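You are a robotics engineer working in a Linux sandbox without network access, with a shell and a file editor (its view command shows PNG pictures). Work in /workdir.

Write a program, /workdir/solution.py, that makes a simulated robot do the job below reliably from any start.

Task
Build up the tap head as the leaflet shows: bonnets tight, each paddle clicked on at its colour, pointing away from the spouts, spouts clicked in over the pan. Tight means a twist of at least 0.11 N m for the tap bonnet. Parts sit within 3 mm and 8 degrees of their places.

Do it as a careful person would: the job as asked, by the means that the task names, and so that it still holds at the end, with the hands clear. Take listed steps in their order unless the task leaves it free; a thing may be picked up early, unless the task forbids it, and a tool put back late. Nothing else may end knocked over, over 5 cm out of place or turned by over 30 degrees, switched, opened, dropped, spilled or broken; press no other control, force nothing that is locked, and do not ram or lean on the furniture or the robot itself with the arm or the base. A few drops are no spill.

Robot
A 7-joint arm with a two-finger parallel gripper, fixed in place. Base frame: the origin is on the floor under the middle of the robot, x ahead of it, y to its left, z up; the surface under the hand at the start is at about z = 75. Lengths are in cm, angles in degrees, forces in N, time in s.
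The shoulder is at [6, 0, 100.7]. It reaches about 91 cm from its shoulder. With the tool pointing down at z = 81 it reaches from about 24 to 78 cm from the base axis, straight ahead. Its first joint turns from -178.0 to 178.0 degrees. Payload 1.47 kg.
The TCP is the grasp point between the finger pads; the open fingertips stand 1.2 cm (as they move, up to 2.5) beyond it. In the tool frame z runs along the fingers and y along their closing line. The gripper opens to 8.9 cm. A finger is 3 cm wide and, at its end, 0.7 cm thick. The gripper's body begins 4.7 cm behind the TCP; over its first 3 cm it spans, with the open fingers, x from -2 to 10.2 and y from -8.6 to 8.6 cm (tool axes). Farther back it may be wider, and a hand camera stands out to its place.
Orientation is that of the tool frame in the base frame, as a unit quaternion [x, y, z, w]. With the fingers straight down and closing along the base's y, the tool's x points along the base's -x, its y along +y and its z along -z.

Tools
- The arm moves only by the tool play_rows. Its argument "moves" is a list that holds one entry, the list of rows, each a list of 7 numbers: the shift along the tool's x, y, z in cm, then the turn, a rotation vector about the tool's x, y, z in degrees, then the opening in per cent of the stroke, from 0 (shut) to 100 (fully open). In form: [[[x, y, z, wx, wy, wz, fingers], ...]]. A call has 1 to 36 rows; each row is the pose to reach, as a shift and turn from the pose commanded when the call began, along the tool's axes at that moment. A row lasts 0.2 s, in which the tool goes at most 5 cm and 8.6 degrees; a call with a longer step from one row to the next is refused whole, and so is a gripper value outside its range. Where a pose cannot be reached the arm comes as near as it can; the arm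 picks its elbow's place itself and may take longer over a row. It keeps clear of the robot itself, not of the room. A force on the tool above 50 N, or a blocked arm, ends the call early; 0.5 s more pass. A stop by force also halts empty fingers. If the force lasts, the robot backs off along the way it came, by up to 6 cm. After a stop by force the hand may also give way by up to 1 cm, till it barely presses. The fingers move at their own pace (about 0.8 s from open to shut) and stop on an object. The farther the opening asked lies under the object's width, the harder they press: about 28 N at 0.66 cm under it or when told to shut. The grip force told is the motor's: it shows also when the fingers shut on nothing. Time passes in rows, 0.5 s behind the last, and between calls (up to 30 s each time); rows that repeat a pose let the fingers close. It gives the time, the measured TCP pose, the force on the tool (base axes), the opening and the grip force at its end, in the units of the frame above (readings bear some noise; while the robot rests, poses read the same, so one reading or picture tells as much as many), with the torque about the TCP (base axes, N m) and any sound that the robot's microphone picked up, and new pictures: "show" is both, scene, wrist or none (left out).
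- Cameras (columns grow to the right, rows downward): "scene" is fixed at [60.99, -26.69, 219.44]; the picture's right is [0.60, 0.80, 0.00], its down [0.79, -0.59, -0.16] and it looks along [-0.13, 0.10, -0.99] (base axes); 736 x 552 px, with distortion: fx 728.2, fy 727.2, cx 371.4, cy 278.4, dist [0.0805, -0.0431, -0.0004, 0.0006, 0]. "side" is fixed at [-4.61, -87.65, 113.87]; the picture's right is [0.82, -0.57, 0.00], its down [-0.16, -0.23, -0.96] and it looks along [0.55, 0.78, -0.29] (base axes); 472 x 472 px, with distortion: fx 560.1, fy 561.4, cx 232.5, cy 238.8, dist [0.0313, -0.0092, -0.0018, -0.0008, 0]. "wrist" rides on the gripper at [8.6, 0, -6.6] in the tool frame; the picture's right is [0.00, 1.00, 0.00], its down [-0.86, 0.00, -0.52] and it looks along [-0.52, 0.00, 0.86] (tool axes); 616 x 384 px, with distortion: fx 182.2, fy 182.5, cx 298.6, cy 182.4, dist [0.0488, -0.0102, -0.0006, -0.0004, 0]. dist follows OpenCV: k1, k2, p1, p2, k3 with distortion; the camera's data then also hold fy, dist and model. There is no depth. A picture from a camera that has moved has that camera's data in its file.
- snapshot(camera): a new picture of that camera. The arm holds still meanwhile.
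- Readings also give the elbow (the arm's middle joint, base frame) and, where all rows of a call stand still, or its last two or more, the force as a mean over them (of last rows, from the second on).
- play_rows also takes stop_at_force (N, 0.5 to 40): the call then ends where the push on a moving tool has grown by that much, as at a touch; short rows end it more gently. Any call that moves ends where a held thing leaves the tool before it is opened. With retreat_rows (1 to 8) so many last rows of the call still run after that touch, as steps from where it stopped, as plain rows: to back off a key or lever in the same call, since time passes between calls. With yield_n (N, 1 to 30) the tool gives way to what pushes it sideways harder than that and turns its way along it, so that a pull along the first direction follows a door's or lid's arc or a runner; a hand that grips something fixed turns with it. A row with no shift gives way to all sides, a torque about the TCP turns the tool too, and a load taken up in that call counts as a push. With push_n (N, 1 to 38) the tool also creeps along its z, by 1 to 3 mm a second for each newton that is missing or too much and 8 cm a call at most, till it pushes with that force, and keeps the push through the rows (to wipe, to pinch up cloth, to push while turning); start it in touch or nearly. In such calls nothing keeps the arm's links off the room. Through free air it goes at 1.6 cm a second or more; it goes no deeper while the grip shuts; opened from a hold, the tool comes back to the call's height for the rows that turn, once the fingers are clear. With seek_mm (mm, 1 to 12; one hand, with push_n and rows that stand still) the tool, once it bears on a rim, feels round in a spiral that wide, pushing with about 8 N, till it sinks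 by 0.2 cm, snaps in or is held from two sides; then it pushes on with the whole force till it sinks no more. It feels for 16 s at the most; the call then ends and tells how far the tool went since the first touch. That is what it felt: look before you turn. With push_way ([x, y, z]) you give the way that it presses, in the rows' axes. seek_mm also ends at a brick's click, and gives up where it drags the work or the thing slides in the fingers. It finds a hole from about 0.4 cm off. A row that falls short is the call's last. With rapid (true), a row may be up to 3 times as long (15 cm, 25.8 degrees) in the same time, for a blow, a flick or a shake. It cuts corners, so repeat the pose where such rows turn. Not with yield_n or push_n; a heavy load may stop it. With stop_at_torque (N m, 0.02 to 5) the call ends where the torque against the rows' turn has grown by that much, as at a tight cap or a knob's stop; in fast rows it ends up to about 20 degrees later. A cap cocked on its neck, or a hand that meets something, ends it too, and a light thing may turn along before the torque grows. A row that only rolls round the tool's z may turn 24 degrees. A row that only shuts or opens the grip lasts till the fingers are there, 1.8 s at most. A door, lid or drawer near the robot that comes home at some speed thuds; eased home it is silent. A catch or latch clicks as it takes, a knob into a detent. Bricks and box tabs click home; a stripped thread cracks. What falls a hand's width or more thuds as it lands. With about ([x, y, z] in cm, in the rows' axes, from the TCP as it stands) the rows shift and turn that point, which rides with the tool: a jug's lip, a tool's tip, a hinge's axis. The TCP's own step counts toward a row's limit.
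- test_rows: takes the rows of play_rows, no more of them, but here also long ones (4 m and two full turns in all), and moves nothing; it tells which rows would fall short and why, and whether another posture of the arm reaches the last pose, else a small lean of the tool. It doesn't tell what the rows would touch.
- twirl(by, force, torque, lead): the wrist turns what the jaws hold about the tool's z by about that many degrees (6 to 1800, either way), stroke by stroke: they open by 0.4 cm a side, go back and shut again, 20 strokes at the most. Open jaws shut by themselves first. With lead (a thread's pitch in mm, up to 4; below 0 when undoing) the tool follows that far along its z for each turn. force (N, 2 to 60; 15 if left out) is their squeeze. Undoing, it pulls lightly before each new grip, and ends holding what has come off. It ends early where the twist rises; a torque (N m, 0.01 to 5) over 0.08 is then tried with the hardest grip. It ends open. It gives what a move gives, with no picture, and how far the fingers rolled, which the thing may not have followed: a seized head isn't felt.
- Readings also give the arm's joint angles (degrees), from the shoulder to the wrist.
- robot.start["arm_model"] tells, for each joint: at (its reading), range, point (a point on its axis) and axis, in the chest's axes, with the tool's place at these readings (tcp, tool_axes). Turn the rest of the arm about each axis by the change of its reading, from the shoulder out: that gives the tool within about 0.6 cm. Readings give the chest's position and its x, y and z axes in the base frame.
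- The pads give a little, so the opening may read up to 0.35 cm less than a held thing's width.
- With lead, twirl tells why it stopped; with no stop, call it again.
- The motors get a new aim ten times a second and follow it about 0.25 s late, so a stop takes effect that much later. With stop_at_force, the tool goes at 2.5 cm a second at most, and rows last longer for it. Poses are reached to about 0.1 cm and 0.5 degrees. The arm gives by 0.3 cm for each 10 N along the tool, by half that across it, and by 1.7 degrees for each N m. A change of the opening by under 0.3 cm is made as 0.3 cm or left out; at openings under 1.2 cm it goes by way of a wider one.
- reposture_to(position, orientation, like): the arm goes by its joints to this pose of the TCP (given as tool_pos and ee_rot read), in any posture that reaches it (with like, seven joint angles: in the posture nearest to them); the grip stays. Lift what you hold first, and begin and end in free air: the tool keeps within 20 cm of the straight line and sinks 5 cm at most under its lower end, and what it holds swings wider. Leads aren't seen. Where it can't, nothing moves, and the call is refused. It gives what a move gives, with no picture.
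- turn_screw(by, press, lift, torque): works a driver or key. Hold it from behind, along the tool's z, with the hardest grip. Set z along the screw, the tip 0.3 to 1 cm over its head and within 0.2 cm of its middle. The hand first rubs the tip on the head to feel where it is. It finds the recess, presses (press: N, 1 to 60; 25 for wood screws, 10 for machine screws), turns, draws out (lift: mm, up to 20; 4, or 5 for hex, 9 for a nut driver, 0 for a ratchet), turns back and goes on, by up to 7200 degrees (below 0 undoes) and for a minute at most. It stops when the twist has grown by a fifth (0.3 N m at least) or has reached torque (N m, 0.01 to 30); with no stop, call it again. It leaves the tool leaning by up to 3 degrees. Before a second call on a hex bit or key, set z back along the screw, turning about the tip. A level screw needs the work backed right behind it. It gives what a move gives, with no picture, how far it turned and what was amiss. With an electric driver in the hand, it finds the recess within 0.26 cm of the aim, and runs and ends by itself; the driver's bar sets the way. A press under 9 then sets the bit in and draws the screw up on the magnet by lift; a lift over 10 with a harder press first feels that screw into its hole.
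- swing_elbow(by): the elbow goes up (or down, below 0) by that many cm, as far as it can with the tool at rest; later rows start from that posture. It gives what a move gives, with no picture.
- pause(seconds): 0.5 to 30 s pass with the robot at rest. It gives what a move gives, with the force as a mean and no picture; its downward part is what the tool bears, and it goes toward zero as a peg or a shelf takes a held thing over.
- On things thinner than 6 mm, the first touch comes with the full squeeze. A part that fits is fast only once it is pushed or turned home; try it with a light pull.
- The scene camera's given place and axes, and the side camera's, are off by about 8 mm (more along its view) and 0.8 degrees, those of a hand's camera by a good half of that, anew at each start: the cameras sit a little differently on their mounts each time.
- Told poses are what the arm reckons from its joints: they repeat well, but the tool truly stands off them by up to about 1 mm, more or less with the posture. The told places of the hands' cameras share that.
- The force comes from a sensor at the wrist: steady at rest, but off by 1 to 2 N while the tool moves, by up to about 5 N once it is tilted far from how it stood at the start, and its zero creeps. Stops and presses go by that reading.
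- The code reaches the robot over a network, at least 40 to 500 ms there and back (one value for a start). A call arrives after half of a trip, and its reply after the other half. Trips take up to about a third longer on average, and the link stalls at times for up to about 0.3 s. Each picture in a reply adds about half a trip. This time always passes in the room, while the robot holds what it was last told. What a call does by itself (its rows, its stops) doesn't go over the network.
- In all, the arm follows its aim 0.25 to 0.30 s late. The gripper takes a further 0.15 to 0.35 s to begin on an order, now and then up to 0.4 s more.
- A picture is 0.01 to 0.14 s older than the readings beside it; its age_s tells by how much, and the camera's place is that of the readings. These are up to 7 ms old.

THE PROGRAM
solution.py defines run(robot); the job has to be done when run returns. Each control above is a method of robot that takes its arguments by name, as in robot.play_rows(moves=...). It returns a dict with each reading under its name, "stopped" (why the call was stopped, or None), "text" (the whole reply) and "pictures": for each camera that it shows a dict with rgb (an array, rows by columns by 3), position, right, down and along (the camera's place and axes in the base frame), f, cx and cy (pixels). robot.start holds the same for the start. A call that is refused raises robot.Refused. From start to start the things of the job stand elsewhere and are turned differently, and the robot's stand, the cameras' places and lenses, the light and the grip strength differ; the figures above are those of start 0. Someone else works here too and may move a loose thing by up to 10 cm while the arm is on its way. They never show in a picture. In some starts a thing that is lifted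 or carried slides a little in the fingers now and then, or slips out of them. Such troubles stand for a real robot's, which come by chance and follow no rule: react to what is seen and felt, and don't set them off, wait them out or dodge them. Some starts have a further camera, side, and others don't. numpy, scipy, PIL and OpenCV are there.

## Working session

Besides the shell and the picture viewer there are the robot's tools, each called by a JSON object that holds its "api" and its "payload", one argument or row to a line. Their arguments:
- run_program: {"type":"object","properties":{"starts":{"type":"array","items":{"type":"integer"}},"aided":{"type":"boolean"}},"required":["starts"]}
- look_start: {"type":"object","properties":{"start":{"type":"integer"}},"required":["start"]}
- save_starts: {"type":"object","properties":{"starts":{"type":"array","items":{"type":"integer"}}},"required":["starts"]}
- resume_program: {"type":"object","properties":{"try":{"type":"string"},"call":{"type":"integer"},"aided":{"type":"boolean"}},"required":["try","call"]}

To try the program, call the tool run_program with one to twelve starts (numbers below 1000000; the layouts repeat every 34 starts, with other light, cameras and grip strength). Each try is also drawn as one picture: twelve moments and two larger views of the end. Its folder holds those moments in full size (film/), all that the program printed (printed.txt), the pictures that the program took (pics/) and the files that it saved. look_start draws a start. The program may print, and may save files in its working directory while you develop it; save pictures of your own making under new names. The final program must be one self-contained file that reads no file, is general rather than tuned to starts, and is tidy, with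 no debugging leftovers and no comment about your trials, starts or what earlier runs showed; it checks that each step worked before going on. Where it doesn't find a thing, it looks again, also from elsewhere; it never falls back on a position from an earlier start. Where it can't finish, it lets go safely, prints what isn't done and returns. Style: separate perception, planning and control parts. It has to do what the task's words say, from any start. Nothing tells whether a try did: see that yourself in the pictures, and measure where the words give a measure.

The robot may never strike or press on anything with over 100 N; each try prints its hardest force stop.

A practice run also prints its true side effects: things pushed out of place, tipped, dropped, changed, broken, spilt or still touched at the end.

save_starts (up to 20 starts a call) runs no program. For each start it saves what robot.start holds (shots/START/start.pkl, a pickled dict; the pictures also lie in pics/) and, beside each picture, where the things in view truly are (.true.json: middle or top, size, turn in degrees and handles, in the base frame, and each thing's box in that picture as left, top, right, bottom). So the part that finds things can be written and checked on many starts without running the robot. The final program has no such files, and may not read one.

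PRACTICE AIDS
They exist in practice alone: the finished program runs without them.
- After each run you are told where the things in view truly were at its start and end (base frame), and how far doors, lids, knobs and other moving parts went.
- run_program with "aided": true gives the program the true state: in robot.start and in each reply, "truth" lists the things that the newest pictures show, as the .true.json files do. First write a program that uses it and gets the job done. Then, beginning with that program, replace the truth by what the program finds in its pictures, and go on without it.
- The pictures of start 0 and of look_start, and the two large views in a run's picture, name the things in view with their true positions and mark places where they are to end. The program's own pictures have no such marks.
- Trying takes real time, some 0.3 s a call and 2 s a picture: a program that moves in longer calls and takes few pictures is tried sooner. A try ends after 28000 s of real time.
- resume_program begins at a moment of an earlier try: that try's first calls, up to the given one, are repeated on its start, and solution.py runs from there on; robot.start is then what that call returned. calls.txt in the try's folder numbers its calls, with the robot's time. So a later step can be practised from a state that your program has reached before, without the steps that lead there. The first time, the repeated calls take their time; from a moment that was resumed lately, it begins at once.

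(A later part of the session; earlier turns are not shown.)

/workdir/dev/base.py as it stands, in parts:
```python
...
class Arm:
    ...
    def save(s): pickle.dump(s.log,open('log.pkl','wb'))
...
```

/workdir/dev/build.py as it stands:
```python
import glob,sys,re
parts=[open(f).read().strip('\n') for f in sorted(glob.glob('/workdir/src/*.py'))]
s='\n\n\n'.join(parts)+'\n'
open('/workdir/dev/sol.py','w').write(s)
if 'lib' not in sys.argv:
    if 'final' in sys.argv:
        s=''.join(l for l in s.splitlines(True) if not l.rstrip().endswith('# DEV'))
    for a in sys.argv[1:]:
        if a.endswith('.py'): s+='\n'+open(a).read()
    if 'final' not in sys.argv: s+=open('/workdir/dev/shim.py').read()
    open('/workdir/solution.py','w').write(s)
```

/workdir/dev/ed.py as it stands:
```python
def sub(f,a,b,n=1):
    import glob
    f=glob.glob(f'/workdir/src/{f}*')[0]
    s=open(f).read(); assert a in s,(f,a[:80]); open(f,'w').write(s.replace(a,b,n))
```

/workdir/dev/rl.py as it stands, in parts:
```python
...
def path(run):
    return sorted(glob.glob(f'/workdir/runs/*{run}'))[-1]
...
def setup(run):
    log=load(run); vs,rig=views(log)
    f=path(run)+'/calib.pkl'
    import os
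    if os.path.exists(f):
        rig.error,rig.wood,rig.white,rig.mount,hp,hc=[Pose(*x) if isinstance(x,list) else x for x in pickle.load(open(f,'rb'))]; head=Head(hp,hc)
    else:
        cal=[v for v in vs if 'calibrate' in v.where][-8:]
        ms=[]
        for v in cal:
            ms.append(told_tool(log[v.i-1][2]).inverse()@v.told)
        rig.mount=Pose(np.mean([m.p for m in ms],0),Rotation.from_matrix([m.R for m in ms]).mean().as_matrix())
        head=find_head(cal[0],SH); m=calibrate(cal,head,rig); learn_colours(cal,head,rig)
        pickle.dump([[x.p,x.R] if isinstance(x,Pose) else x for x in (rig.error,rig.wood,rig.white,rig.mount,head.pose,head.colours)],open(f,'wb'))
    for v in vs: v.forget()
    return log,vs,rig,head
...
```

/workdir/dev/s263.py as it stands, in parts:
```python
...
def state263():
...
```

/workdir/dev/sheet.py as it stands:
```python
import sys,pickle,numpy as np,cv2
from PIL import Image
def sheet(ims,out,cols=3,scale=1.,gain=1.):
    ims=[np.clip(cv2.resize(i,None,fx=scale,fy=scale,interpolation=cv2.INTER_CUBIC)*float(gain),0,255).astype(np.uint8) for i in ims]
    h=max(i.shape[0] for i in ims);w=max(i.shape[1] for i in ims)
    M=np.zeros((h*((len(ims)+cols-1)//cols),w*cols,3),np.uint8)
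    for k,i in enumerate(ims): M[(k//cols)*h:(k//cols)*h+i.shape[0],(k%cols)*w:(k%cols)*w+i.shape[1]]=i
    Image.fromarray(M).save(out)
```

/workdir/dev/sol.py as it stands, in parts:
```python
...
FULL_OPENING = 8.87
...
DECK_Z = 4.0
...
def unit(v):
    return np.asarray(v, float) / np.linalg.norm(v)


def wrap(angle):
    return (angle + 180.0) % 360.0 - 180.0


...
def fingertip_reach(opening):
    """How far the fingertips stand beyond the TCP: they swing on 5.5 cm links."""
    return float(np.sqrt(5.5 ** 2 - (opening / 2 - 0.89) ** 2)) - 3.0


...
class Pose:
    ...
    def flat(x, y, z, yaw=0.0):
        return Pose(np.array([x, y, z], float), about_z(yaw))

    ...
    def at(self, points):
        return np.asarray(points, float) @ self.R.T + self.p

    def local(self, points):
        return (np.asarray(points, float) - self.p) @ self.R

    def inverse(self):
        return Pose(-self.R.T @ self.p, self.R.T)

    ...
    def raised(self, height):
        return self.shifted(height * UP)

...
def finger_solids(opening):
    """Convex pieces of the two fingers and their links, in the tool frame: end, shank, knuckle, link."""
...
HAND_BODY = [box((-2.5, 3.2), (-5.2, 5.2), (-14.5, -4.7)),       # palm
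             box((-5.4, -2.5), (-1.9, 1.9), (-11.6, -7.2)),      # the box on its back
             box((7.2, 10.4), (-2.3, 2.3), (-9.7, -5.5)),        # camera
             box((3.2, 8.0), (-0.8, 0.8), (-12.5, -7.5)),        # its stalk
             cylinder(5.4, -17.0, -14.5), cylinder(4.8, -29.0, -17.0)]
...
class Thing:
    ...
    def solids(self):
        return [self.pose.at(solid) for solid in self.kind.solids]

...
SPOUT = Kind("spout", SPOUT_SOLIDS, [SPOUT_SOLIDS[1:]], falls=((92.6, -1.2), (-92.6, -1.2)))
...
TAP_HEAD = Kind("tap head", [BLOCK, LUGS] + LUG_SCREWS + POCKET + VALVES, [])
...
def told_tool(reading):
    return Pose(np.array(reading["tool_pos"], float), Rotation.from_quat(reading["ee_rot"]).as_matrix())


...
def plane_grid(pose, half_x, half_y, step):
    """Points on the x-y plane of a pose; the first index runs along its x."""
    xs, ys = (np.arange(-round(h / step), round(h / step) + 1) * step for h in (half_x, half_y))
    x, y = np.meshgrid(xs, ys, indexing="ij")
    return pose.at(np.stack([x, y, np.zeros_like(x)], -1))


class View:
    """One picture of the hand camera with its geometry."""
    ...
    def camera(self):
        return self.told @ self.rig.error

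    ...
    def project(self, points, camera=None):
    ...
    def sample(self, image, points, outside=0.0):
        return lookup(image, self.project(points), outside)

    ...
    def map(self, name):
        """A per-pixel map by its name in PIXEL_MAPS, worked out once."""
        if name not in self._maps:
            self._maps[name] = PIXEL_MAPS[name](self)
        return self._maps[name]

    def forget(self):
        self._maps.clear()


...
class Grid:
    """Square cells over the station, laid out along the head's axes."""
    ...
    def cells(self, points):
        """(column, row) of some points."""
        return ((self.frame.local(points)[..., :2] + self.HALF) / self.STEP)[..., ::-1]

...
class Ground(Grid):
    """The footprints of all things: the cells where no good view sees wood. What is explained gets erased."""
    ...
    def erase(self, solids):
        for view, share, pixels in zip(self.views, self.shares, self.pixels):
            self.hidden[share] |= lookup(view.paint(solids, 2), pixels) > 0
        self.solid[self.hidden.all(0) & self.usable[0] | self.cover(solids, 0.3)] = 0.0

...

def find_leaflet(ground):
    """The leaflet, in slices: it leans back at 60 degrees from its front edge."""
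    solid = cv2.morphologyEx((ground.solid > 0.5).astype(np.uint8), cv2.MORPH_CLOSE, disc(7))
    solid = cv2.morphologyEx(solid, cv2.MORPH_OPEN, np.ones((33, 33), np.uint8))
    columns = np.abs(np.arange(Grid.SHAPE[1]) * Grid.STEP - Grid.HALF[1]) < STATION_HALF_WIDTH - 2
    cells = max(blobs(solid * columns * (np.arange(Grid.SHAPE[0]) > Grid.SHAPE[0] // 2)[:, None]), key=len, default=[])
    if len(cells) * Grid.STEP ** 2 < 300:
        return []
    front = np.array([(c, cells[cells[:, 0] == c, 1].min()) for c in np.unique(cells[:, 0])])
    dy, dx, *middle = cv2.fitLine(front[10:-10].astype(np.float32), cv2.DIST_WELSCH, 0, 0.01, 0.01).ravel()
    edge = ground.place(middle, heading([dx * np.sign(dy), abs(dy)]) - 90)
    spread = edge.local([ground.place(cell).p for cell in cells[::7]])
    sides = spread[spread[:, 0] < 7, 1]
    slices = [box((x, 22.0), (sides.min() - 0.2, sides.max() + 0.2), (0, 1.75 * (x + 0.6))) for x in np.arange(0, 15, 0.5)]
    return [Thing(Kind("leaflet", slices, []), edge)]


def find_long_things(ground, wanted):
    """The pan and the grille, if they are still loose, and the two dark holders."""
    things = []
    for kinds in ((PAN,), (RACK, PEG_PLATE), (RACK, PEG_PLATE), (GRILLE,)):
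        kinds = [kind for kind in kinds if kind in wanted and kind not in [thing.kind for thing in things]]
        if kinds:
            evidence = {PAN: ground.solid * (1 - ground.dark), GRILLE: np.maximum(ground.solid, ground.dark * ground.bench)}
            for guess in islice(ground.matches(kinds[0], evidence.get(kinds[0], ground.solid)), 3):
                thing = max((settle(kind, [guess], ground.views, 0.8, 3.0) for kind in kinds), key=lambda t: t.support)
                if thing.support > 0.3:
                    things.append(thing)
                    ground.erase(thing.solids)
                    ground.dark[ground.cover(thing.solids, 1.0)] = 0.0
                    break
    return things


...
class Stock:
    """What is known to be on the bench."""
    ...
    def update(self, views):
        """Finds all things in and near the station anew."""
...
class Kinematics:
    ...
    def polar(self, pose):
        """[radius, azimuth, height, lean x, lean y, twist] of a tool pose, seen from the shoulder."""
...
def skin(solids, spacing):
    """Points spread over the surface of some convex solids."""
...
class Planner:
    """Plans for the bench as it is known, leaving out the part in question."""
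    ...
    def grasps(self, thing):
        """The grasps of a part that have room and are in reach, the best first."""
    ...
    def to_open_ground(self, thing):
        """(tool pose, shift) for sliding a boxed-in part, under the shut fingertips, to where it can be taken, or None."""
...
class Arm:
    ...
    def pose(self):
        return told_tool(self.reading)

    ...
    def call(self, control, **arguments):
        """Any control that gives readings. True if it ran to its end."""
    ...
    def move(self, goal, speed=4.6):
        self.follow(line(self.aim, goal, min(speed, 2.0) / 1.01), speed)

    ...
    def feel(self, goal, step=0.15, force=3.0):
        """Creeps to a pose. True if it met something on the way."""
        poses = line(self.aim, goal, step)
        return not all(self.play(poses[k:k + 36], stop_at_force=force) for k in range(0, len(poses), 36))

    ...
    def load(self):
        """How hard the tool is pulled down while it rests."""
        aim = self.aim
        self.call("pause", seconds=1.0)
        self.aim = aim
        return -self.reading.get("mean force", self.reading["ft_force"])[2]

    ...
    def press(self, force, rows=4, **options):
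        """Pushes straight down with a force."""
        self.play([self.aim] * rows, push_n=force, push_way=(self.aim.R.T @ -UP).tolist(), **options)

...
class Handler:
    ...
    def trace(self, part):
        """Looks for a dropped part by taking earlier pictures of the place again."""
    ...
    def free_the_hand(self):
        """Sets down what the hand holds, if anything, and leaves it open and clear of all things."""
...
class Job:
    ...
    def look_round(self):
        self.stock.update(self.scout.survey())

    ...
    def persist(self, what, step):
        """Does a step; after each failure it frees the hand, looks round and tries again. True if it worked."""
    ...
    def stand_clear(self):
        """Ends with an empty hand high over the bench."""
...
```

View /workdir/v/a.png

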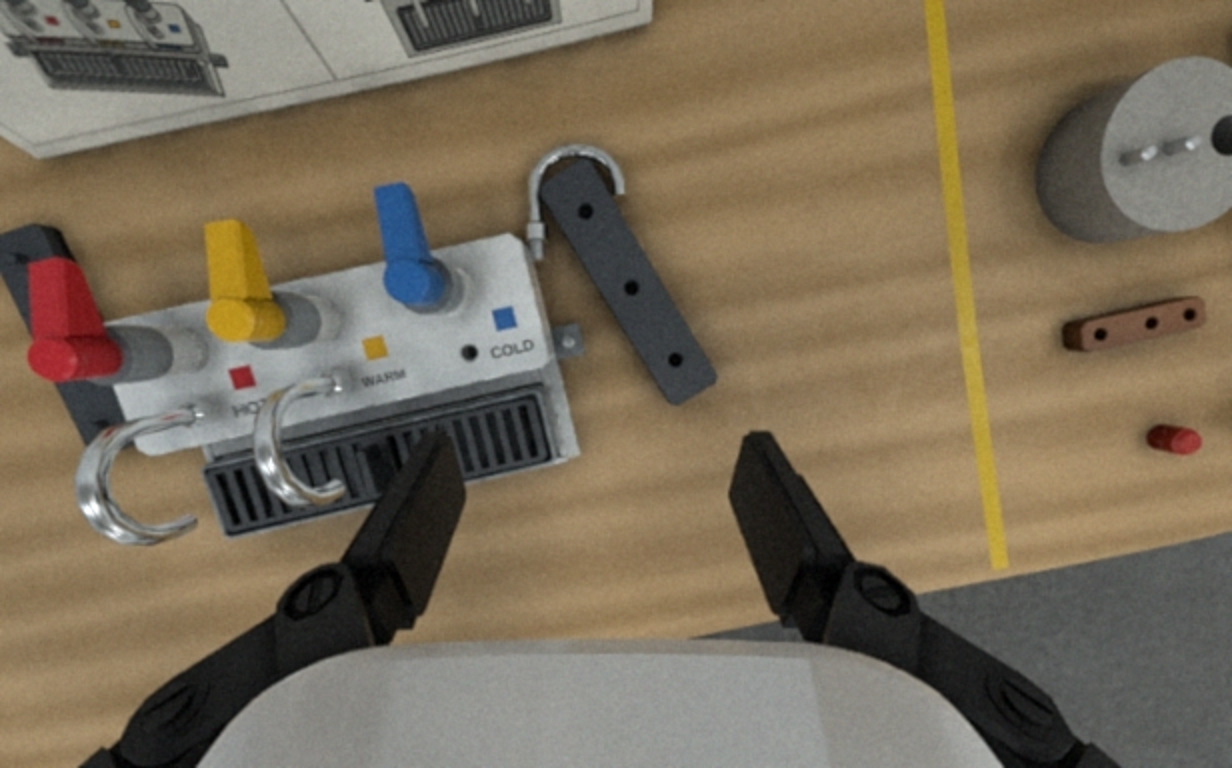

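```bash
cd /workdir; sed -n 28,92p src/30_bench.py; grep -n "def _wood\|def wood\|\"wood\"\|'wood'" src/*.py; grep -n "def map" -A62 src/10_view.py | cut -d- -f2-
```

```text
def best_views(views, points, count=4):
    """The views that show some points best: whole, near and from above."""
    def worth(view):
        middle = points.mean(0)
        shown = (view.sample(view.map("open"), points) > 0.99).mean()
        return shown ** 2 * max(steepness(view, middle) - 0.45, 0) / np.linalg.norm(view.camera.p - middle)

    return [view for view in sorted(views, key=worth, reverse=True)[:count] if worth(view) > 0]


class Grid:
    """Square cells over the station, laid out along the head's axes."""
    STEP = 0.2
    HALF = np.array([36.0, 62.0])
    SHAPE = tuple(2 * round(half / 0.2) + 1 for half in HALF)

    def __init__(self, head):
        self.frame = head.spot(-5, 0, 0)

    def cells(self, points):
        """(column, row) of some points."""
        return ((self.frame.local(points)[..., :2] + self.HALF) / self.STEP)[..., ::-1]

    def place(self, cell, yaw=0.0):
        return self.frame @ Pose.flat(*(np.asarray(cell)[::-1] * self.STEP - self.HALF), 0.0, yaw)

    def cover(self, solids, grow=0.0):
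        return stamp(self.SHAPE, [self.cells(solid) for solid in solids], round(grow / self.STEP)) > 0


class Ground(Grid):
    """The footprints of all things: the cells where no good view sees wood. What is explained gets erased."""

    def __init__(self, views, head):
        super().__init__(head)
        self.views = views
        points = plane_grid(self.frame.raised(0.8), *self.HALF, self.STEP)
        worth = np.array([view.sample(view.map("open"), points) * steepness(view, points) for view in views], np.float32)
        order = np.argsort(-worth, 0)[:4]
        self.usable = np.take_along_axis(worth, order, 0) > 0.5
        self.shares = [np.nonzero((order == k) & self.usable) for k in range(len(views))]
        self.pixels = [view.project(points[share[1:]]).astype(np.float32) for view, share in zip(views, self.shares)]
        self.hidden = ~self.usable

        self.solid, self.dark = (self.layers(name, 1.0).min(0) for name in ("solid", "dark"))
        self.shine = np.nan_to_num(np.sort(self.layers("shine", np.nan), 0)[1])
        self.colour = colour_masks(self.layers("tint", [0.0, 0.0])[0])
        floor = (self.solid > 0.5).mean(1) > 0.9
        self.bench = np.convolve(floor, np.ones(7), "same")[:, None] == 0
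        self.solid *= self.bench * ~tape_cells(self.colour["yellow"] & (self.solid > 0.3), ~self.usable[1])

    def layers(self, name, unseen):
        """A pixel map as each cell's best views show it."""
        layers = np.full(self.usable.shape + np.shape(unseen), unseen, np.float32)
        for view, share, pixels in zip(self.views, self.shares, self.pixels):
            layers[share] = lookup(PIXEL_MAPS[name](view), pixels)
        return layers

    def erase(self, solids):
        for view, share, pixels in zip(self.views, self.shares, self.pixels):
            self.hidden[share] |= lookup(view.paint(solids, 2), pixels) > 0
        self.solid[self.hidden.all(0) & self.usable[0] | self.cover(solids, 0.3)] = 0.0

107:    def map(self, name):
        """A per-pixel map by its name in PIXEL_MAPS, worked out once."""
        if name not in self._maps:
            self._maps[name] = PIXEL_MAPS[name](self)
        return self._maps[name]

    def forget(self):
        self._maps.clear()


def open_map(view):
    """1 where the hand itself does not block the picture."""
    body = box((-2.0, 3.9), (-5.5, 5.5), (-4.7, -7.0))
    solids = [view.tool.at(s) for s in finger_solids(view.opening) + [body]]
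    return 1.0 - view.paint(solids, 1 if view.rig.wood is not None else 10).astype(np.float32)


def chroma_map(view):
    return chroma(cv2.GaussianBlur(view.rgb, (0, 0), 0.6))


def tint_map(view):
    """Chroma as (u, v): anything grey is near (0, 0), the bench's wood near (1, 0)."""
    dx, dy = view.rig.wood - view.rig.white
    return ((chroma_map(view) - view.rig.white) @ np.array([[dx, -dy], [dy, dx]]) / (dx * dx + dy * dy)).astype(np.float32)


def solid_map(view):
    """1 where something other than the bench's wood shows."""
    u, v = np.moveaxis(tint_map(view), -1, 0)
    other = np.maximum.reduce([ramp(u, 0.7, 0.35), ramp(np.abs(v), 0.18, 0.45), ramp(u, 1.45, 1.9)])
    light = view.map("light")
    around = cv2.medianBlur(light.astype(np.uint8), 31).astype(np.float32) + 5
    other = np.maximum(other, ramp(light / around, 0.55, 0.35))
    return cv2.morphologyEx(other, cv2.MORPH_CLOSE, np.ones((3, 3), np.uint8))


def shine_map(view):
    """High on thin streaks, light or dark, such as chrome shows."""
    light = view.map("light")
    streaks = np.abs(light - cv2.medianBlur(light.astype(np.uint8), 15)) / view.map("level")
    return cv2.GaussianBlur(np.minimum(streaks, 0.5), (0, 0), 1.5)


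PIXEL_MAPS = {
    "rgb": lambda view: np.asarray(view.picture, np.float32)[..., :3],
    "open": open_map,
    "chroma": chroma_map,
    "light": lambda view: view.rgb.mean(-1),
    "level": lambda view: float(np.percentile(view.map("light"), 70)),
    "tint": tint_map,
    "solid": solid_map,
    "shine": shine_map,
    "dark": lambda view: ramp(cv2.GaussianBlur(view.map("light"), (0, 0), 2.0) / view.map("level"), 0.7, 0.55),
}
```

```bash
cd /workdir; cat > /tmp/a.py <<'E'
from s263 import *
from PIL import Image
st,kin,f,V=state263(); vs=[V[i] for i in (654,656,658,660,663,666,668,670,672,674)]
g=Ground(vs,st.head); print({k:getattr(v,'shape',None) for k,v in vars(g).items()})
c=g.cells(st.head.pose.at([15,-19,0])[None])[0].astype(int); print(c)
for k,v in enumerate(vs):
    p=st.head.pose.at([15,-19,0]); print(v.i, v.project(p).round(), g.usable[0][c[1],c[0]] if k==0 else '', [round(float(v.sample(v.map(m),p[None])[0]),2) for m in ('open',)])
ims=[]
for v in vs:
    P=plane_grid(st.head.pose@Pose.flat(14,-19,0),9,12,.1); ims.append(v.sample(v.rgb,P))
Image.fromarray(np.clip(np.vstack([np.hstack(ims[:5]),np.hstack(ims[5:])])*1.4,0,255).astype(np.uint8)).save('v/a.png')
E
dev/py /tmp/a.py
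```

```text
calib 8 0.14587076101742014
{'frame': None, 'views': None, 'usable': (4, 361, 621), 'shares': None, 'pixels': None, 'hidden': (4, 361, 621), 'solid': (361, 621), 'dark': (361, 621), 'shine': (361, 621), 'colour': None, 'bench': (361, 1)}
[215 280]
654 [114. 118.] True [1.0]
656 [281.  20.]  [1.0]
658 [490.  49.]  [1.0]
660 [620. 199.]  [0.0]
663 [657. 345.]  [0.0]
666 [633. 282.]  [0.0]
668 [710. 122.]  [0.0]
670 [561. -76.]  [0.0]
672 [ 200. -151.]  [0.0]
674 [-65. -24.]  [0.0]
```

View /workdir/v/a.png

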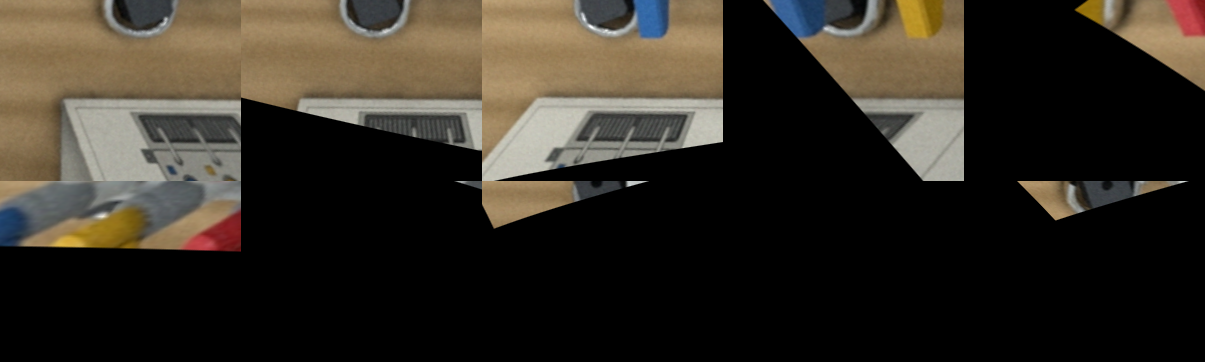

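```bash
cd /workdir; cat > /tmp/a.py <<'E'
from s263 import *
from PIL import Image
st,kin,f,V=state263(); ids=[i for i in sorted(V) if abs(st.head.pose.local(V[i].camera.p)[2]-27.6)<1.0]
def surveys():
    out=[];k=0
    while k+10<=len(ids):
        Y=np.array([st.head.pose.local(V[i].camera.p)[1] for i in ids[k:k+10]]); d=np.sign(np.diff(Y))
        if abs(d[:4].sum())==4 and abs(d[5:].sum())==4 and abs(Y[4]-Y[5])<3 and abs(Y[0]-Y[4])>70: out.append(ids[k:k+10]); k+=10
        else: k+=1
    return out
ims=[]
for s in surveys()[:9]:
    vs=[V[i] for i in s]; g=Ground(vs,st.head); L=find_leaflet(g)
    st.loose=[f]; st.update(vs); pl=Planner(kin,st,f); p=pl.to_open_ground(f)
    loc=st.head.pose.local(L[0].solids[0])
    print(s[0],st.head.pose.local(vs[2].camera.p)[0].round(),'leaflet',round(wrap(L[0].pose.yaw-st.head.pose.yaw),1),loc[:,0].min().round(1),loc[:,1].min().round(1),loc[:,1].max().round(1),'grasps',[g_.hold.width for g_ in islice(pl.grasps(f),4)],p and (p[1].round(1),kin.polar(p[0]).round()))
    ims.append((np.dstack([g.solid*g.usable[0],g.solid,np.clip(pl.space.heights/8,0,1)])*255).astype(np.uint8)[180:,60:-60])
    for v in vs: v.forget()
Image.fromarray(np.vstack([np.hstack(ims[:3]),np.hstack(ims[3:6])])).save('v/a.png')
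E
cp /tmp/a.py dev/s263b.py; dev/py dev/s263b.py
```

```text
calib 8 0.14587076101742014
25 3.0 leaflet -0.4 14.6 -25.7 17.2 grasps [] (array([0.8, 2.9, 0. ]), array([ 62.,  37.,  79.,  15.,   3., 283.]))
484 -1.0 leaflet -0.2 14.6 -25.3 17.4 grasps [] (array([0.8, 2.9, 0. ]), array([ 62.,  37.,  79.,  15.,   3., 283.]))
532 4.0 leaflet -0.4 14.5 -25.5 17.4 grasps [] (array([2.5, 4.3, 0. ]), array([ 62.,  36.,  79.,  15.,  -2., 264.]))
654 -4.0 leaflet 7.0 12.8 -42.5 19.6 grasps [] None
690 4.0 leaflet -0.4 14.5 -25.6 17.4 grasps [] (array([2.5, 4.3, 0. ]), array([60., 36., 79., 14.,  6., 24.]))
725 3.0 leaflet -0.4 14.5 -25.7 17.2 grasps [] (array([2.5, 4.3, 0. ]), array([60., 36., 79., 14.,  6., 24.]))
760 -1.0 leaflet -0.2 14.6 -25.3 17.4 grasps [] (array([2.5, 4.3, 0. ]), array([60., 36., 79., 14.,  6., 24.]))
794 4.0 leaflet -0.4 14.6 -25.5 17.4 grasps [] (array([2.5, 4.3, 0. ]), array([60., 36., 79., 14.,  6., 24.]))
829 -4.0 leaflet 6.8 12.8 -42.8 19.5 grasps [] None
```

```bash
cd /workdir; cat > /tmp/e.py <<'E'
from ed import sub
sub('30','''    front = np.array([(c, cells[cells[:, 0] == c, 1].min()) for c in np.unique(cells[:, 0])])
    dy, dx,''','''    front = np.array([(c, cells[cells[:, 0] == c, 1].min()) for c in np.unique(cells[:, 0])])
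    seen = ground.usable[0][np.minimum(front[:, 1] + 4, Grid.SHAPE[0] - 1), front[:, 0]]
    if seen.sum() > 100:                         # elsewhere the pictures end before anything begins
        front = front[seen]
        cells = cells[(cells[:, 0] >= front[0, 0]) & (cells[:, 0] <= front[-1, 0])]
    dy, dx,''')
E
dev/py /tmp/e.py; python dev/build.py lib; dev/py dev/s263b.py | cut -c1-60; cat dev/surveys.py | head -40
```

```text
calib 8 0.14587076101742014
25 3.0 leaflet -0.4 14.6 -25.7 17.2 grasps [] (array([0.8, 2
484 -1.0 leaflet -0.2 14.6 -25.3 17.4 grasps [] (array([0.8,
532 4.0 leaflet -0.4 14.5 -25.5 17.4 grasps [] (array([2.5, 
654 -4.0 leaflet -0.4 14.4 -25.5 17.2 grasps [] (array([2.5,
690 4.0 leaflet -0.4 14.5 -25.6 17.4 grasps [] (array([2.5, 
725 3.0 leaflet -0.4 14.5 -25.7 17.2 grasps [] (array([2.5, 
760 -1.0 leaflet -0.2 14.6 -25.3 17.4 grasps [] (array([2.5,
794 4.0 leaflet -0.4 14.6 -25.5 17.4 grasps [] (array([2.5, 
829 -4.0 leaflet -0.4 14.4 -25.5 17.2 grasps [] (array([2.5,
"""all recorded surveys: (run, k, views, head, rig, true things, fixed)"""
from rl import *
import os,sys
def surveys(run):
    log,vs,rig,head=setup(run); groups=[]; prev=None
    for v in vs:
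        if 'survey' in v.where or 'calibrate' in v.where:
            if not prev or len(groups[-1])>=(18 if len(groups)==1 else 10) : groups.append([])
            groups[-1].append(v); prev=True
        else: prev=False
    for k,g in enumerate(groups):
        if len(g)<10: continue
        T={}
        for v in g:
            for t in v.truth or []:
                key=next((q for q in T if q[0]==t['name'] and np.linalg.norm(np.array(q[1])-t['centre'])<.4),(t['name'],tuple(t['centre']))); T[key]=t
        T=[x for x in map(true_thing,T.values()) if x]
        onhead=lambda t: abs(head.pose.local(t.middle)[1])<12 and t.middle[2]>76.5 and -12<head.pose.local(t.middle)[0]<3 and not(t.kind is SPRING and t.middle[2]<78)
        fixed=[Thing(TAP_HEAD,head.pose)]+[t for t in T if onhead(t)]
        yield k,g,head,rig,[t for t in T if not onhead(t)],fixed,Kinematics(log[0][2])
def aided_runs():
    return [os.path.basename(p) for p in sorted(glob.glob('/workdir/runs/0*')) if int(os.path.basename(p)[:3])>=14 and os.path.exists(p+'/log.pkl') and 'truth' in load(os.path.basename(p))[0][2] and not p.endswith(('014_start5','014_start16','015_start53'))]
PLACES={PAN:(POCKET_X,0,.6),GRILLE:(POCKET_X,0,1),PLUNGER:(0,8.5,4.6),SPRING:(0,0,6.3),BONNET:(0,0,6.6),PADDLE:(0,0,7.8),SPOUT:(-4,0,2.7)}
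def check(run):
  res=[]
  for k,g,head,rig,T,fixed,kin in surveys(run):
    if k>2: break
    st=Stock(head,fixed); st.update(g); out=[]
    H=lambda t: head.pose.local(t.middle)[:2].round().astype(int).tolist()
    for t in T:
        d=min([np.linalg.norm(t.middle-h.middle) for h in st.loose if h.kind is t.kind]+[9])
        x,y=H(t)
        if d>.7 and not (t.kind is SPRING and -14<x<-5 and abs(y)<14): out.append(f'MISS {t.name}{H(t)}')
    for h in st.loose:
        if h.kind in PLACES and h.kind is not SPOUT and st.beyond_tape(h.pose)<3 and min([np.linalg.norm(t.middle-h.middle) for t in T if h.kind is t.kind]+[9])>.7: out.append(f'false {h.name}{H(h)}{h.support:.2f}')
    pickle.dump((head.pose.p,head.pose.R,head.colours,[(t.kind.name,t.pose.p,t.pose.R,t.colour,t.support,t.kind.solids if t.kind.name=='leaflet' else None) for t in fixed+st.loose],len(fixed),st.unknown.astype(np.float16),[(t.kind.name,t.pose.p,t.pose.R) for t in T]),open(f'/tmp/stock_{run}_{k}.pkl','wb'))
    for v in g: v.forget()
    if out: res.append(f"{run} {k} {' | '.join(out)}")
  return res
if __name__=='__main__':
```

```bash
cd /workdir; cat > /tmp/a.py <<'E'
from surveys import *
import sol,inspect
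src=open('/workdir/dev/src_ctx14/30_bench.py').read(); a=src.index('def find_leaflet'); ns=dict(vars(sol)); exec(src[a:src.index('def find_long_things')],ns); old=ns['find_leaflet']
def one(run):
    out=[]
    try:
      for k,g,head,rig,T,fixed,kin in surveys(run):
        if k>4: break
        G=Ground(g,head); G.erase([s for t in fixed for s in t.solids]); r=[]
        for f in (old,find_leaflet):
            L=f(G); loc=L and head.pose.local(L[0].solids[0]); r.append(np.array([wrap(L[0].pose.yaw-head.pose.yaw),loc[:,0].min(),loc[:,1].min(),loc[:,1].max()]).round(1) if L else np.zeros(4))
        out.append((run,k,*r))
        for v in g: v.forget()
    except Exception as e: print(run,repr(e)[:60])
    return out
if __name__=='__main__':
    from multiprocessing import Pool
    cv2.setNumThreads(1)
    runs=[os.path.basename(p) for p in sorted(glob.glob('/workdir/runs/0[234]*')) if os.path.exists(p+'/calib.pkl') and os.path.exists(p+'/log.pkl') and os.path.basename(p)[:3] in ('030','032','033','034','040','041')]
    with Pool(2) as p: R=sum(p.map(one,runs),[])
    print(len(runs),len(R))
    for r in R:
        w=r[3][3]-r[3][2]
        if np.abs(r[2]-r[3]).max()>.8 or not 40<w<46: print(*r,round(w,1))
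E
timeout 570 dev/py /tmp/a.py | tail -40
```

```text
46 112
030_start201 0 [-12.8   7.6 -32.7  13.6] [-12.8   7.6 -32.7  13.6] 46.3
033_start175 1 [  2.4  12.9 -15.1  42.6] [  3.5  12.9 -15.3  28.6] 43.9
034_start220 3 [  7.9  10.5 -42.7  20. ] [  6.8  10.7 -38.6  19.7] 58.3
034_start221 1 [ -6.3  10.2 -17.5  42.8] [ -4.9  10.6 -17.1  27.3] 44.4
040_start232 1 [ 11.3   9.9 -43.3  20. ] [ -4.   11.2 -27.3  17.1] 44.4
041_start239 1 [  1.   13.7 -42.1  10.3] [  1.   13.7 -32.9  10.3] 43.2
041_start240 1 [ 11.4   7.9 -43.3  25.9] [ -2.3  10.  -21.2  22.6] 43.8
041_start241 1 [  8.5  11.9 -43.   21.2] [ -7.5  10.8 -25.6  19.6] 45.2
```

```bash
cd /workdir; python - <<'E'
import glob,os
ids=sorted(int(os.path.basename(f).split('_')[0]) for f in glob.glob('runs/051_start263/pics/*_wrist.json')); ids=[i for i in ids if i]
sn=[l.split()[0] for l in open('runs/051_start263/calls.txt') if 'snapshot' in l]
print(len(ids),len(sn),{i:s for i,s in zip(ids,sn) if 625<i<652})
E
cat > dev/exp263.py <<'E'

def experiment(job, steps):
    import json, os
    from PIL import Image
    def view(i):
        f = f'/workdir/runs/051_start263/pics/{i:03d}_wrist.json'; p = json.load(open(f)); p['rgb'] = np.asarray(Image.open(f[:-4] + 'png').convert('RGB'))
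        return View(p, FULL_OPENING, job.arm.rig)
    ids = sorted(int(os.path.basename(f).split('_')[0]) for f in _gl.glob('/workdir/runs/051_start263/pics/*_wrist.json'))
    first = Stock(job.head, [Thing(TAP_HEAD, job.head.pose)]); first.update([view(i) for i in ids if 5 < i < 46])
    job.stock.album = first.album
    job.stock.missing = [replace(max((t for t in first.loose if t.kind is SPOUT), key=lambda t: job.head.pose.local(t.pose.p)[0]), taken_after=len(first.album))]
    job.stock.loose = [t for t in first.loose if t.kind.name in ('leaflet', 'spout rack', 'peg plate')]
    job.hands.free_the_hand()
    for part in list(job.stock.missing): job.hands.trace(part)
    job.look_round()
    for step in steps:
        if not job.persist(*step): break
    job.stand_clear(); print('resumed run ends')
E
echo "051_start263|spout of the blue" > dev/resume.txt; python dev/build.py dev/resume.py dev/exp263.py
```

```text
352 352 {630: '573', 639: '582', 641: '584', 645: '588', 647: '590', 649: '592', 651: '594'}
```

{"api": "resume_program", "payload": {
  "try": "051_start263",
  "call": 584
}}

```text
start 263: the program ran to its end; ended at 2850 s after 575 calls; force stops 0; side effects: none; picture: runs/053_start263/film.png
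truly, at the start (base frame, cm): drip pan middle [15.9, 37.7, 76.0], turned -42.0 degrees; drip grille middle [39.0, 16.8, 76.6], turned -52.0 degrees; tap plunger middle [18.3, 61.6, 77.3], turned 45.0 degrees; tap spring middle [34.8, 62.4, 76.7], turned 73.0 degrees; tap plunger middle [41.9, 53.2, 77.3], turned 131.0 degrees; tap spring middle [39.9, 60.0, 75.7], turned 21.0 degrees; tap plunger middle [13.1, 50.2, 77.3], turned 101.0 degrees; tap spring middle [22.9, 49.8, 75.7], turned -20.0 degrees; tap bonnet middle [10.4, 56.4, 75.9], turned -115.0 degrees; red tap paddle middle [54.9, -4.2, 76.0], turned 8.0 degrees; spout middle [54.9, 21.0, 79.3], turned 63.0 degrees; tap bonnet middle [22.0, 68.6, 75.9], turned 62.0 degrees; yellow tap paddle middle [54.3, 8.1, 76.0], turned 34.0 degrees; spout middle [57.6, 26.4, 79.3], turned 63.0 degrees; tap bonnet middle [35.6, 77.1, 75.9], turned -150.0 degrees; blue tap paddle middle [62.2, 4.3, 76.0], turned -81.0 degrees
truly, at the end (base frame, cm): drip pan middle [34.9, 36.1, 76.6], turned -45.0 degrees; drip grille middle [34.8, 36.2, 77.6], turned -45.0 degrees; tap plunger middle [48.0, 37.5, 81.9], turned 8.0 degrees; tap spring middle [48.0, 37.4, 81.5], turned 41.0 degrees; tap plunger middle [42.1, 43.5, 81.9], turned 173.0 degrees; tap spring middle [42.2, 43.6, 81.6], turned -33.0 degrees; tap plunger middle [36.1, 49.5, 81.9], turned 76.0 degrees; tap spring middle [36.0, 49.5, 81.5], turned -35.0 degrees; tap bonnet middle [36.1, 49.5, 81.9], turned -132.0 degrees; red tap paddle middle [37.4, 50.8, 83.8], turned -45.0 degrees; spout middle [37.2, 38.7, 81.6], turned -45.0 degrees; tap bonnet middle [42.1, 43.5, 81.9], turned 34.0 degrees; yellow tap paddle middle [43.4, 44.7, 83.8], turned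 -47.0 degrees; spout middle [31.2, 44.7, 81.6], turned -46.0 degrees; tap bonnet middle [48.1, 37.5, 81.9], turned -150.0 degrees; blue tap paddle middle [49.4, 38.8, 83.8], turned -46.0 degrees
real 663 cpu 194 | [575] resumed run ends
```

```bash
cd /workdir; cut -c1-120 runs/053_start263/out.txt | head -50
```

```text
[10]   traced spout [60. 32. 79.] -> (array([57.2, 34.7, 75.8]), 92, 0.38) true None
[31] fitting the spout of the blue valve
[33]   seen spout 0.35 [0.01 0.01] [52.96 34.43 75.9 ]
[33] While fitting the spout of the blue valve: the spout cannot be got at
[43]   traced spout [57. 35. 76.] -> (array([57.1, 34.6, 75.8]), 92, 0.38) true None
[66]   fitted spout 0.15 [0. 0. 0.] 25.9
[68]   seen spout 0.36 [0.03 0.03] [52.92 34.46 75.9 ]
[73] While fitting the spout of the blue valve: the spout cannot be got at
[85]   traced spout [57. 35. 76.] -> (array([57.1, 34.6, 75.8]), 92, 0.4) true None
[107]   fitted spout 0.15 [0. 0. 0.] 25.8
[109]   seen spout 0.34 [0.04 0.  ] [52.88 34.48 75.9 ]
[114] While fitting the spout of the blue valve: the spout cannot be got at
[126]   traced spout [57. 35. 76.] -> (array([57.2, 34.7, 75.8]), 92, 0.38) true None
[148]   fitted spout 0.15 [0. 0. 0.] 31.3
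[150]   seen spout 0.36 [-0.01  0.04] [52.92 34.33 75.9 ]
[155] While fitting the spout of the blue valve: the spout cannot be got at
[168]   traced spout [57. 35. 76.] -> (array([57.2, 34.9, 75.8]), 92, 0.33) true None
[190]   fitted spout 0.15 [0. 0. 0.] 25.7
[192]   seen spout 0.31 [ 0.04 -0.14] [53.16 32.67 75.9 ]
[197]   sliding [1.3 4.8 0. ] [59. 34. 79. 25. 12. 26.] 0.11 [-1.9, -0.1, 1.4]
[198]   slid [0.1 0.2 0.1] [-0.9, 0.5, 1.6]
[199] While fitting the spout of the blue valve: the spout cannot be got at
[211]   traced spout [57. 35. 76.] -> (array([57.2, 34.7, 75.8]), 92, 0.37) true None
[233]   fitted spout 0.15 [0. 0. 0.] 25.3
[235]   seen spout 0.34 [ 0.04 -0.06] [52.95 34.39 75.9 ]
[240] While fitting the spout of the blue valve: the spout cannot be got at
[252]   traced spout [57. 35. 76.] -> (array([57.1, 34.6, 75.8]), 92, 0.39) true None
[274]   fitted spout 0.15 [0. 0. 0.] 25.4
[276]   seen spout 0.35 [0.02 0.01] [52.85 34.53 75.9 ]
[282] While fitting the spout of the blue valve: the spout cannot be got at
[293]   traced spout [57. 35. 76.] -> (array([57.1, 34.8, 75.8]), 92, 0.4) true None
[315]   fitted spout 0.16 [0. 0. 0.] 25.3
[317]   seen spout 0.35 [0.01 0.05] [52.88 34.48 75.9 ]
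[322] While fitting the spout of the blue valve: the spout cannot be got at
[334]   traced spout [57. 35. 76.] -> (array([57.2, 34.7, 75.8]), 92, 0.37) true None
[356]   fitted spout 0.16 [0. 0. 0.] 25.3
[358]   seen spout 0.35 [ 0.   -0.05] [52.94 34.36 75.9 ]
[363] While fitting the spout of the blue valve: the spout cannot be got at
[375]   traced spout [57. 35. 76.] -> (array([57.2, 34.7, 75.8]), 92, 0.37) true None
[397]   fitted spout 0.15 [0. 0. 0.] 26.2
[399]   seen spout 0.35 [ 0.   -0.05] [52.92 34.42 75.9 ]
[404] While fitting the spout of the blue valve: the spout cannot be got at
[417]   traced spout [57. 35. 76.] -> (array([57.2, 34.8, 75.8]), 92, 0.37) true None
[439]   fitted spout 0.16 [0. 0. 0.] 24.2
[441]   seen spout 0.35 [-0.11 -0.18] [52.86 34.12 75.9 ]
[446] While fitting the spout of the blue valve: the spout cannot be got at
[459]   traced spout [57. 35. 76.] -> (array([57.2, 34.8, 75.8]), 92, 0.37) true None
[481]   fitted spout 0.16 [0. 0. 0.] 31.5
[483]   seen spout 0.34 [ 0.   -0.01] [52.95 34.36 75.9 ]
[488] While fitting the spout of the blue valve: the spout cannot be got at
```

```bash
cd /workdir; cat > /tmp/a.py <<'E'
from rl import *
log=load('053_start263')
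h=pickle.load(open('/workdir/runs/051_start263/calib.pkl','rb')); head=Pose(*h[4])
for i,(n,k,r,w) in enumerate(log):
    if 'slide_out' in w and k.get('stop_at_force'):
        t=told_tool(r); tip=t.at([0,0,fingertip_reach(0)])
        print(i,head.local(tip).round(2),'x',(head.R.T@t.R[:,0]).round(2),'z',(head.R.T@t.R[:,2]).round(2),r['opening'],str(r['stopped'])[:20],len(k['moves'][0]),r['ft_force'])
E
dev/py /tmp/a.py; grep -n "def fingertip_reach" -A28 src/*.py | cut -d- -f3- | cut -c1-150
```

```text
72 [  1.45 -14.28   3.01] x [-0.97  0.01  0.25] z [-0.24  0.27 -0.93] 0.0 stopped in row 23: t 31 [-0.9, 0.4, 0.0]
113 [  1.48 -14.27   3.01] x [-0.97  0.02  0.25] z [-0.23  0.28 -0.93] 0.0 stopped in row 22: t 31 [-1.2, 0.4, -0.1]
154 [  2.63 -14.36   2.86] x [-0.96 -0.26  0.  ] z [-0.07  0.25 -0.97] 0.0 stopped in row 21: t 31 [-0.3, 0.6, -0.4]
196 [  1.61 -15.26   1.68] x [-0.96 -0.27  0.01] z [-0.13  0.45 -0.88] 0.0 stopped in row 29: t 31 [-1.3, 0.1, -0.5]
198 [  1.72 -15.21   1.68] x [-0.96 -0.27  0.01] z [-0.13  0.45 -0.88] 0.0 stopped in row 3: th 17 [-0.9, 0.5, 1.6]
239 [  2.67 -14.36   2.84] x [-0.97 -0.26 -0.  ] z [-0.06  0.25 -0.97] 0.0 stopped in row 21: t 31 [-0.9, 0.0, -0.8]
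281 [  2.69 -14.19   2.86] x [-0.96 -0.27 -0.  ] z [-0.07  0.25 -0.97] 0.0 stopped in row 21: t 31 [-0.5, 0.0, -1.1]
321 [  2.7  -14.26   2.85] x [-0.97 -0.26 -0.  ] z [-0.07  0.25 -0.97] 0.0 stopped in row 21: t 31 [-1.0, 0.1, -0.4]
362 [  2.66 -14.38   2.83] x [-0.96 -0.26  0.  ] z [-0.07  0.25 -0.97] 0.0 stopped in row 22: t 31 [-0.8, -0.1, -0.9]
403 [  2.72 -14.37   2.81] x [-0.97 -0.26 -0.  ] z [-0.07  0.25 -0.97] 0.0 stopped in row 22: t 31 [-0.2, -0.4, -1.3]
445 [  2.46 -14.48   2.84] x [-0.96 -0.26  0.  ] z [-0.07  0.25 -0.97] 0.0 stopped in row 21: t 31 [0.2, -0.4, -1.6]
487 [  2.6  -14.35   2.86] x [-0.97 -0.26  0.  ] z [-0.07  0.25 -0.96] 0.0 stopped in row 21: t 31 [0.4, -0.2, -0.4]
528 [  2.62 -14.3    2.87] x [-0.97 -0.26  0.  ] z [-0.07  0.26 -0.96] 0.0 stopped in row 21: t 31 [-0.5, -0.1, -0.2]
570 [  2.6  -14.34   2.86] x [-0.96 -0.26 -0.  ] z [-0.07  0.25 -0.97] 0.0 stopped in row 21: t 31 [0.3, 0.1, -0.1]
src/00_head.py:75:def fingertip_reach(opening):
    """How far the fingertips stand beyond the TCP: they swing on 5.5 cm links."""
    return float(np.sqrt(5.5 ** 2 - (opening / 2 - 0.89) ** 2)) - 3.0


@dataclass(frozen=True)
class Pose:
    p: np.ndarray
    R: np.ndarray

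    @staticmethod
    def flat(x, y, z, yaw=0.0):
        return Pose(np.array([x, y, z], float), about_z(yaw))

    @property
    def yaw(self):
        return heading(self.R[:, 0])

    def at(self, points):
        return np.asarray(points, float) @ self.R.T + self.p

    def local(self, points):
        return (np.asarray(points, float) - self.p) @ self.R

    def inverse(self):
        return Pose(-self.R.T @ self.p, self.R.T)

    def __matmul__(self, other):
        return Pose(self.at(other.p), self.R @ other.R)
```

```bash
cd /workdir; grep -n "def finger_solids" -A22 src/*.py | cut -d- -f3- | cut -c1-170; grep -n "HAND_BODY =" -A3 src/*.py | cut -c1-200; grep -n "DECK_Z\b.*=\|PADDLE_Z.*=" src/*.py | head -3 | cut -c1-200; cat > /tmp/a.py <<'E'
from rl import *
log=load('053_start263')
h=pickle.load(open('/workdir/runs/051_start263/calib.pkl','rb')); head=Pose(*h[4])
for i in (72,154,239,196,570):
    t=head.inverse()@told_tool(log[i][2]); S=finger_solids(0.0)
    P=t.at(skin(S+HAND_BODY,.15))
    def dist(lo,hi):
        d=np.linalg.norm(np.maximum(np.maximum(np.array(lo)-P,P-hi),0),axis=1); k=d.argmin(); return d[k].round(2),P[k].round(1),t.local(P[k]).round(1)
    print(i,'block',*dist([-5.95,-13.4,0],[2.7,13.4,DECK_Z]),'paddle',*dist([-1,-9.5,7.8],[4.7,-7.5,9.7]), log[i][2]['moment'])
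E
dev/py /tmp/a.py
```

```text
src/00_head.py:128:def finger_solids(opening):
    """Convex pieces of the two fingers and their links, in the tool frame: end, shank, knuckle, link."""
    pad, tip = opening / 2, fingertip_reach(opening)
    elbow_y, elbow_z = 4.8 + 0.43 * opening, -3.0 - 0.24 * opening
    one = [box((-1.5, 1.5), (pad, pad + 0.7), (tip - 1.8, tip)),
           box((-1.5, 1.5), (pad, pad + 1.15), (tip - 5.4, tip - 1.8)),
           box((-1.8, 1.8), (pad + 0.3, pad + 1.6), (tip - 5.4, tip - 4.1)),
           np.vstack([box((-1.8, 1.8), (pad + 0.3, pad + 1.6), (tip - 5.2,)),
                      box((-1.8, 1.8), (elbow_y,), (elbow_z,)), box((-1.8, 1.8), (1.0, elbow_y), (-6.2,))])]
    return one + [solid * [1, -1, 1] for solid in one]


HAND_BODY = [box((-2.5, 3.2), (-5.2, 5.2), (-14.5, -4.7)),       # palm
             box((-5.4, -2.5), (-1.9, 1.9), (-11.6, -7.2)),      # the box on its back
             box((7.2, 10.4), (-2.3, 2.3), (-9.7, -5.5)),        # camera
             box((3.2, 8.0), (-0.8, 0.8), (-12.5, -7.5)),        # its stalk
             cylinder(5.4, -17.0, -14.5), cylinder(4.8, -29.0, -17.0)]


src/00_head.py:140:HAND_BODY = [box((-2.5, 3.2), (-5.2, 5.2), (-14.5, -4.7)),       # palm
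src/00_head.py-141-             box((-5.4, -2.5), (-1.9, 1.9), (-11.6, -7.2)),      # the box on its back
src/00_head.py-142-             box((7.2, 10.4), (-2.3, 2.3), (-9.7, -5.5)),        # camera
src/00_head.py-143-             box((3.2, 8.0), (-0.8, 0.8), (-12.5, -7.5)),        # its stalk
src/00_head.py:30:DECK_Z = 4.0
src/00_head.py:32:GRILLE_Z, PLUNGER_Z, SPRING_Z, PADDLE_Z, SPOUT_Z = 1.0, 4.6, 5.8, 7.8, 2.7      # the feet of the fitted parts
src/20_taphead.py:87:        wanted.append(((MARK_X, y + MARK_DY, DECK_Z), lambda rgb, c=colour: mark_strength(rgb, c),
72 block 0.19 [  0.1 -13.6   3.6] [1.5 0.7 2.4] paddle 1.63 [  1.4 -11.1   9.8] [ 1.8  4.8 -3. ] [-0.1, -0.14, 0.06]
154 block 0.24 [  2.8 -13.6   3. ] [-0.4  0.7  2.4] paddle 1.27 [  3.5 -10.8   9.3] [-1.8  4.8 -3. ] [-0.05, -0.13, 0.01]
239 block 0.25 [  2.7 -13.6   3. ] [-0.2  0.7  2.4] paddle 1.26 [  3.6 -10.8   9.3] [-1.8  4.8 -3. ] [0.02, -0.14, 0.0]
196 block 0.88 [  2.9 -14.3   2. ] [-1.5  0.7  2.4] paddle 3.64 [  2.9 -13.1   8.7] [-1.8  4.8 -3. ] [0.0, -0.1, -0.01]
570 block 0.2 [  2.8 -13.6   3. ] [-0.4  0.7  2.4] paddle 1.26 [  3.5 -10.8   9.4] [-1.8  4.8 -3. ] [0.01, -0.03, 0.0]
```

```bash
cd /workdir; wc -l runs/053_start263/calls.txt; sed -n '736,740p' runs/053_start263/calls.txt; cat > /tmp/x.py <<'E'

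def experiment(job, steps):
    arm = job.arm; arm.grip = 0.0; head = job.head.pose
    def read():
        aim = arm.aim; arm.call('pause', seconds=1.0); arm.aim = aim
        return np.array(arm.reading.get('mean force', arm.reading['ft_force'])), np.array(arm.reading['moment'])
    arm.move(arm.aim.raised(1.0)); f0, m0 = read(); arm.feel(arm.aim.raised(-2.0)); arm.press(9, rows=8); f1, m1 = read()
    F, M = f1 - f0, m1 - m0; t = arm.pose
    r = np.cross(F, M) / (F @ F) * 100
    print('tip', head.local(t.at([0, 0, 2.43])).round(2), 'F', (head.R.T @ F).round(1))
    for s in (0, 2, 4, 6, 8): p = t.p + r + unit(F) * s; print(head.local(p).round(1), t.local(p).round(1))
    arm.move(arm.aim.raised(3.0))
E
python dev/build.py dev/resume.py /tmp/x.py
```

```text
1159 runs/053_start263/calls.txt
736 1881.8 s play_rows
737 1885.0 s play_rows
738 1890.2 s play_rows
739 1892.0 s play_rows
740 1893.9 s play_rows
```

{"api": "resume_program", "payload": {
  "try": "053_start263",
  "call": 738
}}

```text
start 263: the program ran to its end; ended at 1902 s after 6 calls; force stops 0; side effects: none; picture: runs/054_start263/film.png
truly, at the start (base frame, cm): drip pan middle [15.9, 37.7, 76.0], turned -42.0 degrees; drip grille middle [39.0, 16.8, 76.6], turned -52.0 degrees; tap plunger middle [18.3, 61.6, 77.3], turned 45.0 degrees; tap spring middle [34.8, 62.4, 76.7], turned 73.0 degrees; tap plunger middle [41.9, 53.2, 77.3], turned 131.0 degrees; tap spring middle [39.9, 60.0, 75.7], turned 21.0 degrees; tap plunger middle [13.1, 50.2, 77.3], turned 101.0 degrees; tap spring middle [22.9, 49.8, 75.7], turned -20.0 degrees; tap bonnet middle [10.4, 56.4, 75.9], turned -115.0 degrees; red tap paddle middle [54.9, -4.2, 76.0], turned 8.0 degrees; spout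 middle [54.9, 21.0, 79.3], turned 63.0 degrees; tap bonnet middle [22.0, 68.6, 75.9], turned 62.0 degrees; yellow tap paddle middle [54.3, 8.1, 76.0], turned 34.0 degrees; spout middle [57.6, 26.4, 79.3], turned 63.0 degrees; tap bonnet middle [35.6, 77.1, 75.9], turned -150.0 degrees; blue tap paddle middle [62.2, 4.3, 76.0], turned -81.0 degrees
truly, at the end (base frame, cm): drip pan middle [34.9, 36.1, 76.6], turned -45.0 degrees; drip grille middle [34.8, 36.2, 77.6], turned -45.0 degrees; tap bonnet middle [36.1, 49.5, 81.9], turned -132.0 degrees; red tap paddle middle [37.4, 50.8, 83.8], turned -45.0 degrees; spout middle [37.2, 38.7, 81.6], turned -45.0 degrees; tap bonnet middle [42.1, 43.5, 81.9], turned 34.0 degrees; yellow tap paddle middle [43.4, 44.7, 83.8], turned -47.0 degrees; spout middle [31.2, 44.7, 81.6], turned -46.0 degrees; tap bonnet middle [48.1, 37.5, 81.9], turned -150.0 degrees; blue tap paddle middle [49.4, 38.8, 83.8], turned -46.0 degrees; spout middle [57.7, 34.4, 75.7], turned -154.0 degrees; spout holder middle [54.7, 27.8, 75.9], turned -26.0 degrees; leaflet middle [62.2, 57.7, 88.3], turned -46.0 degrees; spring holder middle [30.4, 59.0, 75.8], turned -40.0 degrees; upper millstone middle [79.0, 4.0, 77.2], turned -45.0 degrees; crank arm middle [71.2, -3.7, 75.6], turned -45.0 degrees
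real 4 cpu 1 | [5] [ -0.1 -15.   11.4] [ 2.7  2.7 -7. ]
```

```bash
cd /workdir; cat runs/054_start263/out.txt | cut -c1-140; python - <<'E'
from PIL import Image
Image.open('/workdir/runs/054_start263/film.png').crop((640,600,1280,1000)).resize((1280,800),Image.LANCZOS).save('/workdir/v/a.png')
E
```

```text
[5] tip [  2.65 -14.41   1.6 ] F [-4.7 -0.5 11.7]
[5] [  2.9 -14.6   4. ] [-0.2  0.4  0. ]
[5] [  2.2 -14.7   5.9] [ 0.5  1.  -1.7]
[5] [  1.4 -14.8   7.7] [ 1.3  1.5 -3.5]
[5] [  0.7 -14.9   9.6] [ 2.   2.1 -5.3]
[5] [ -0.1 -15.   11.4] [ 2.7  2.7 -7. ]
```

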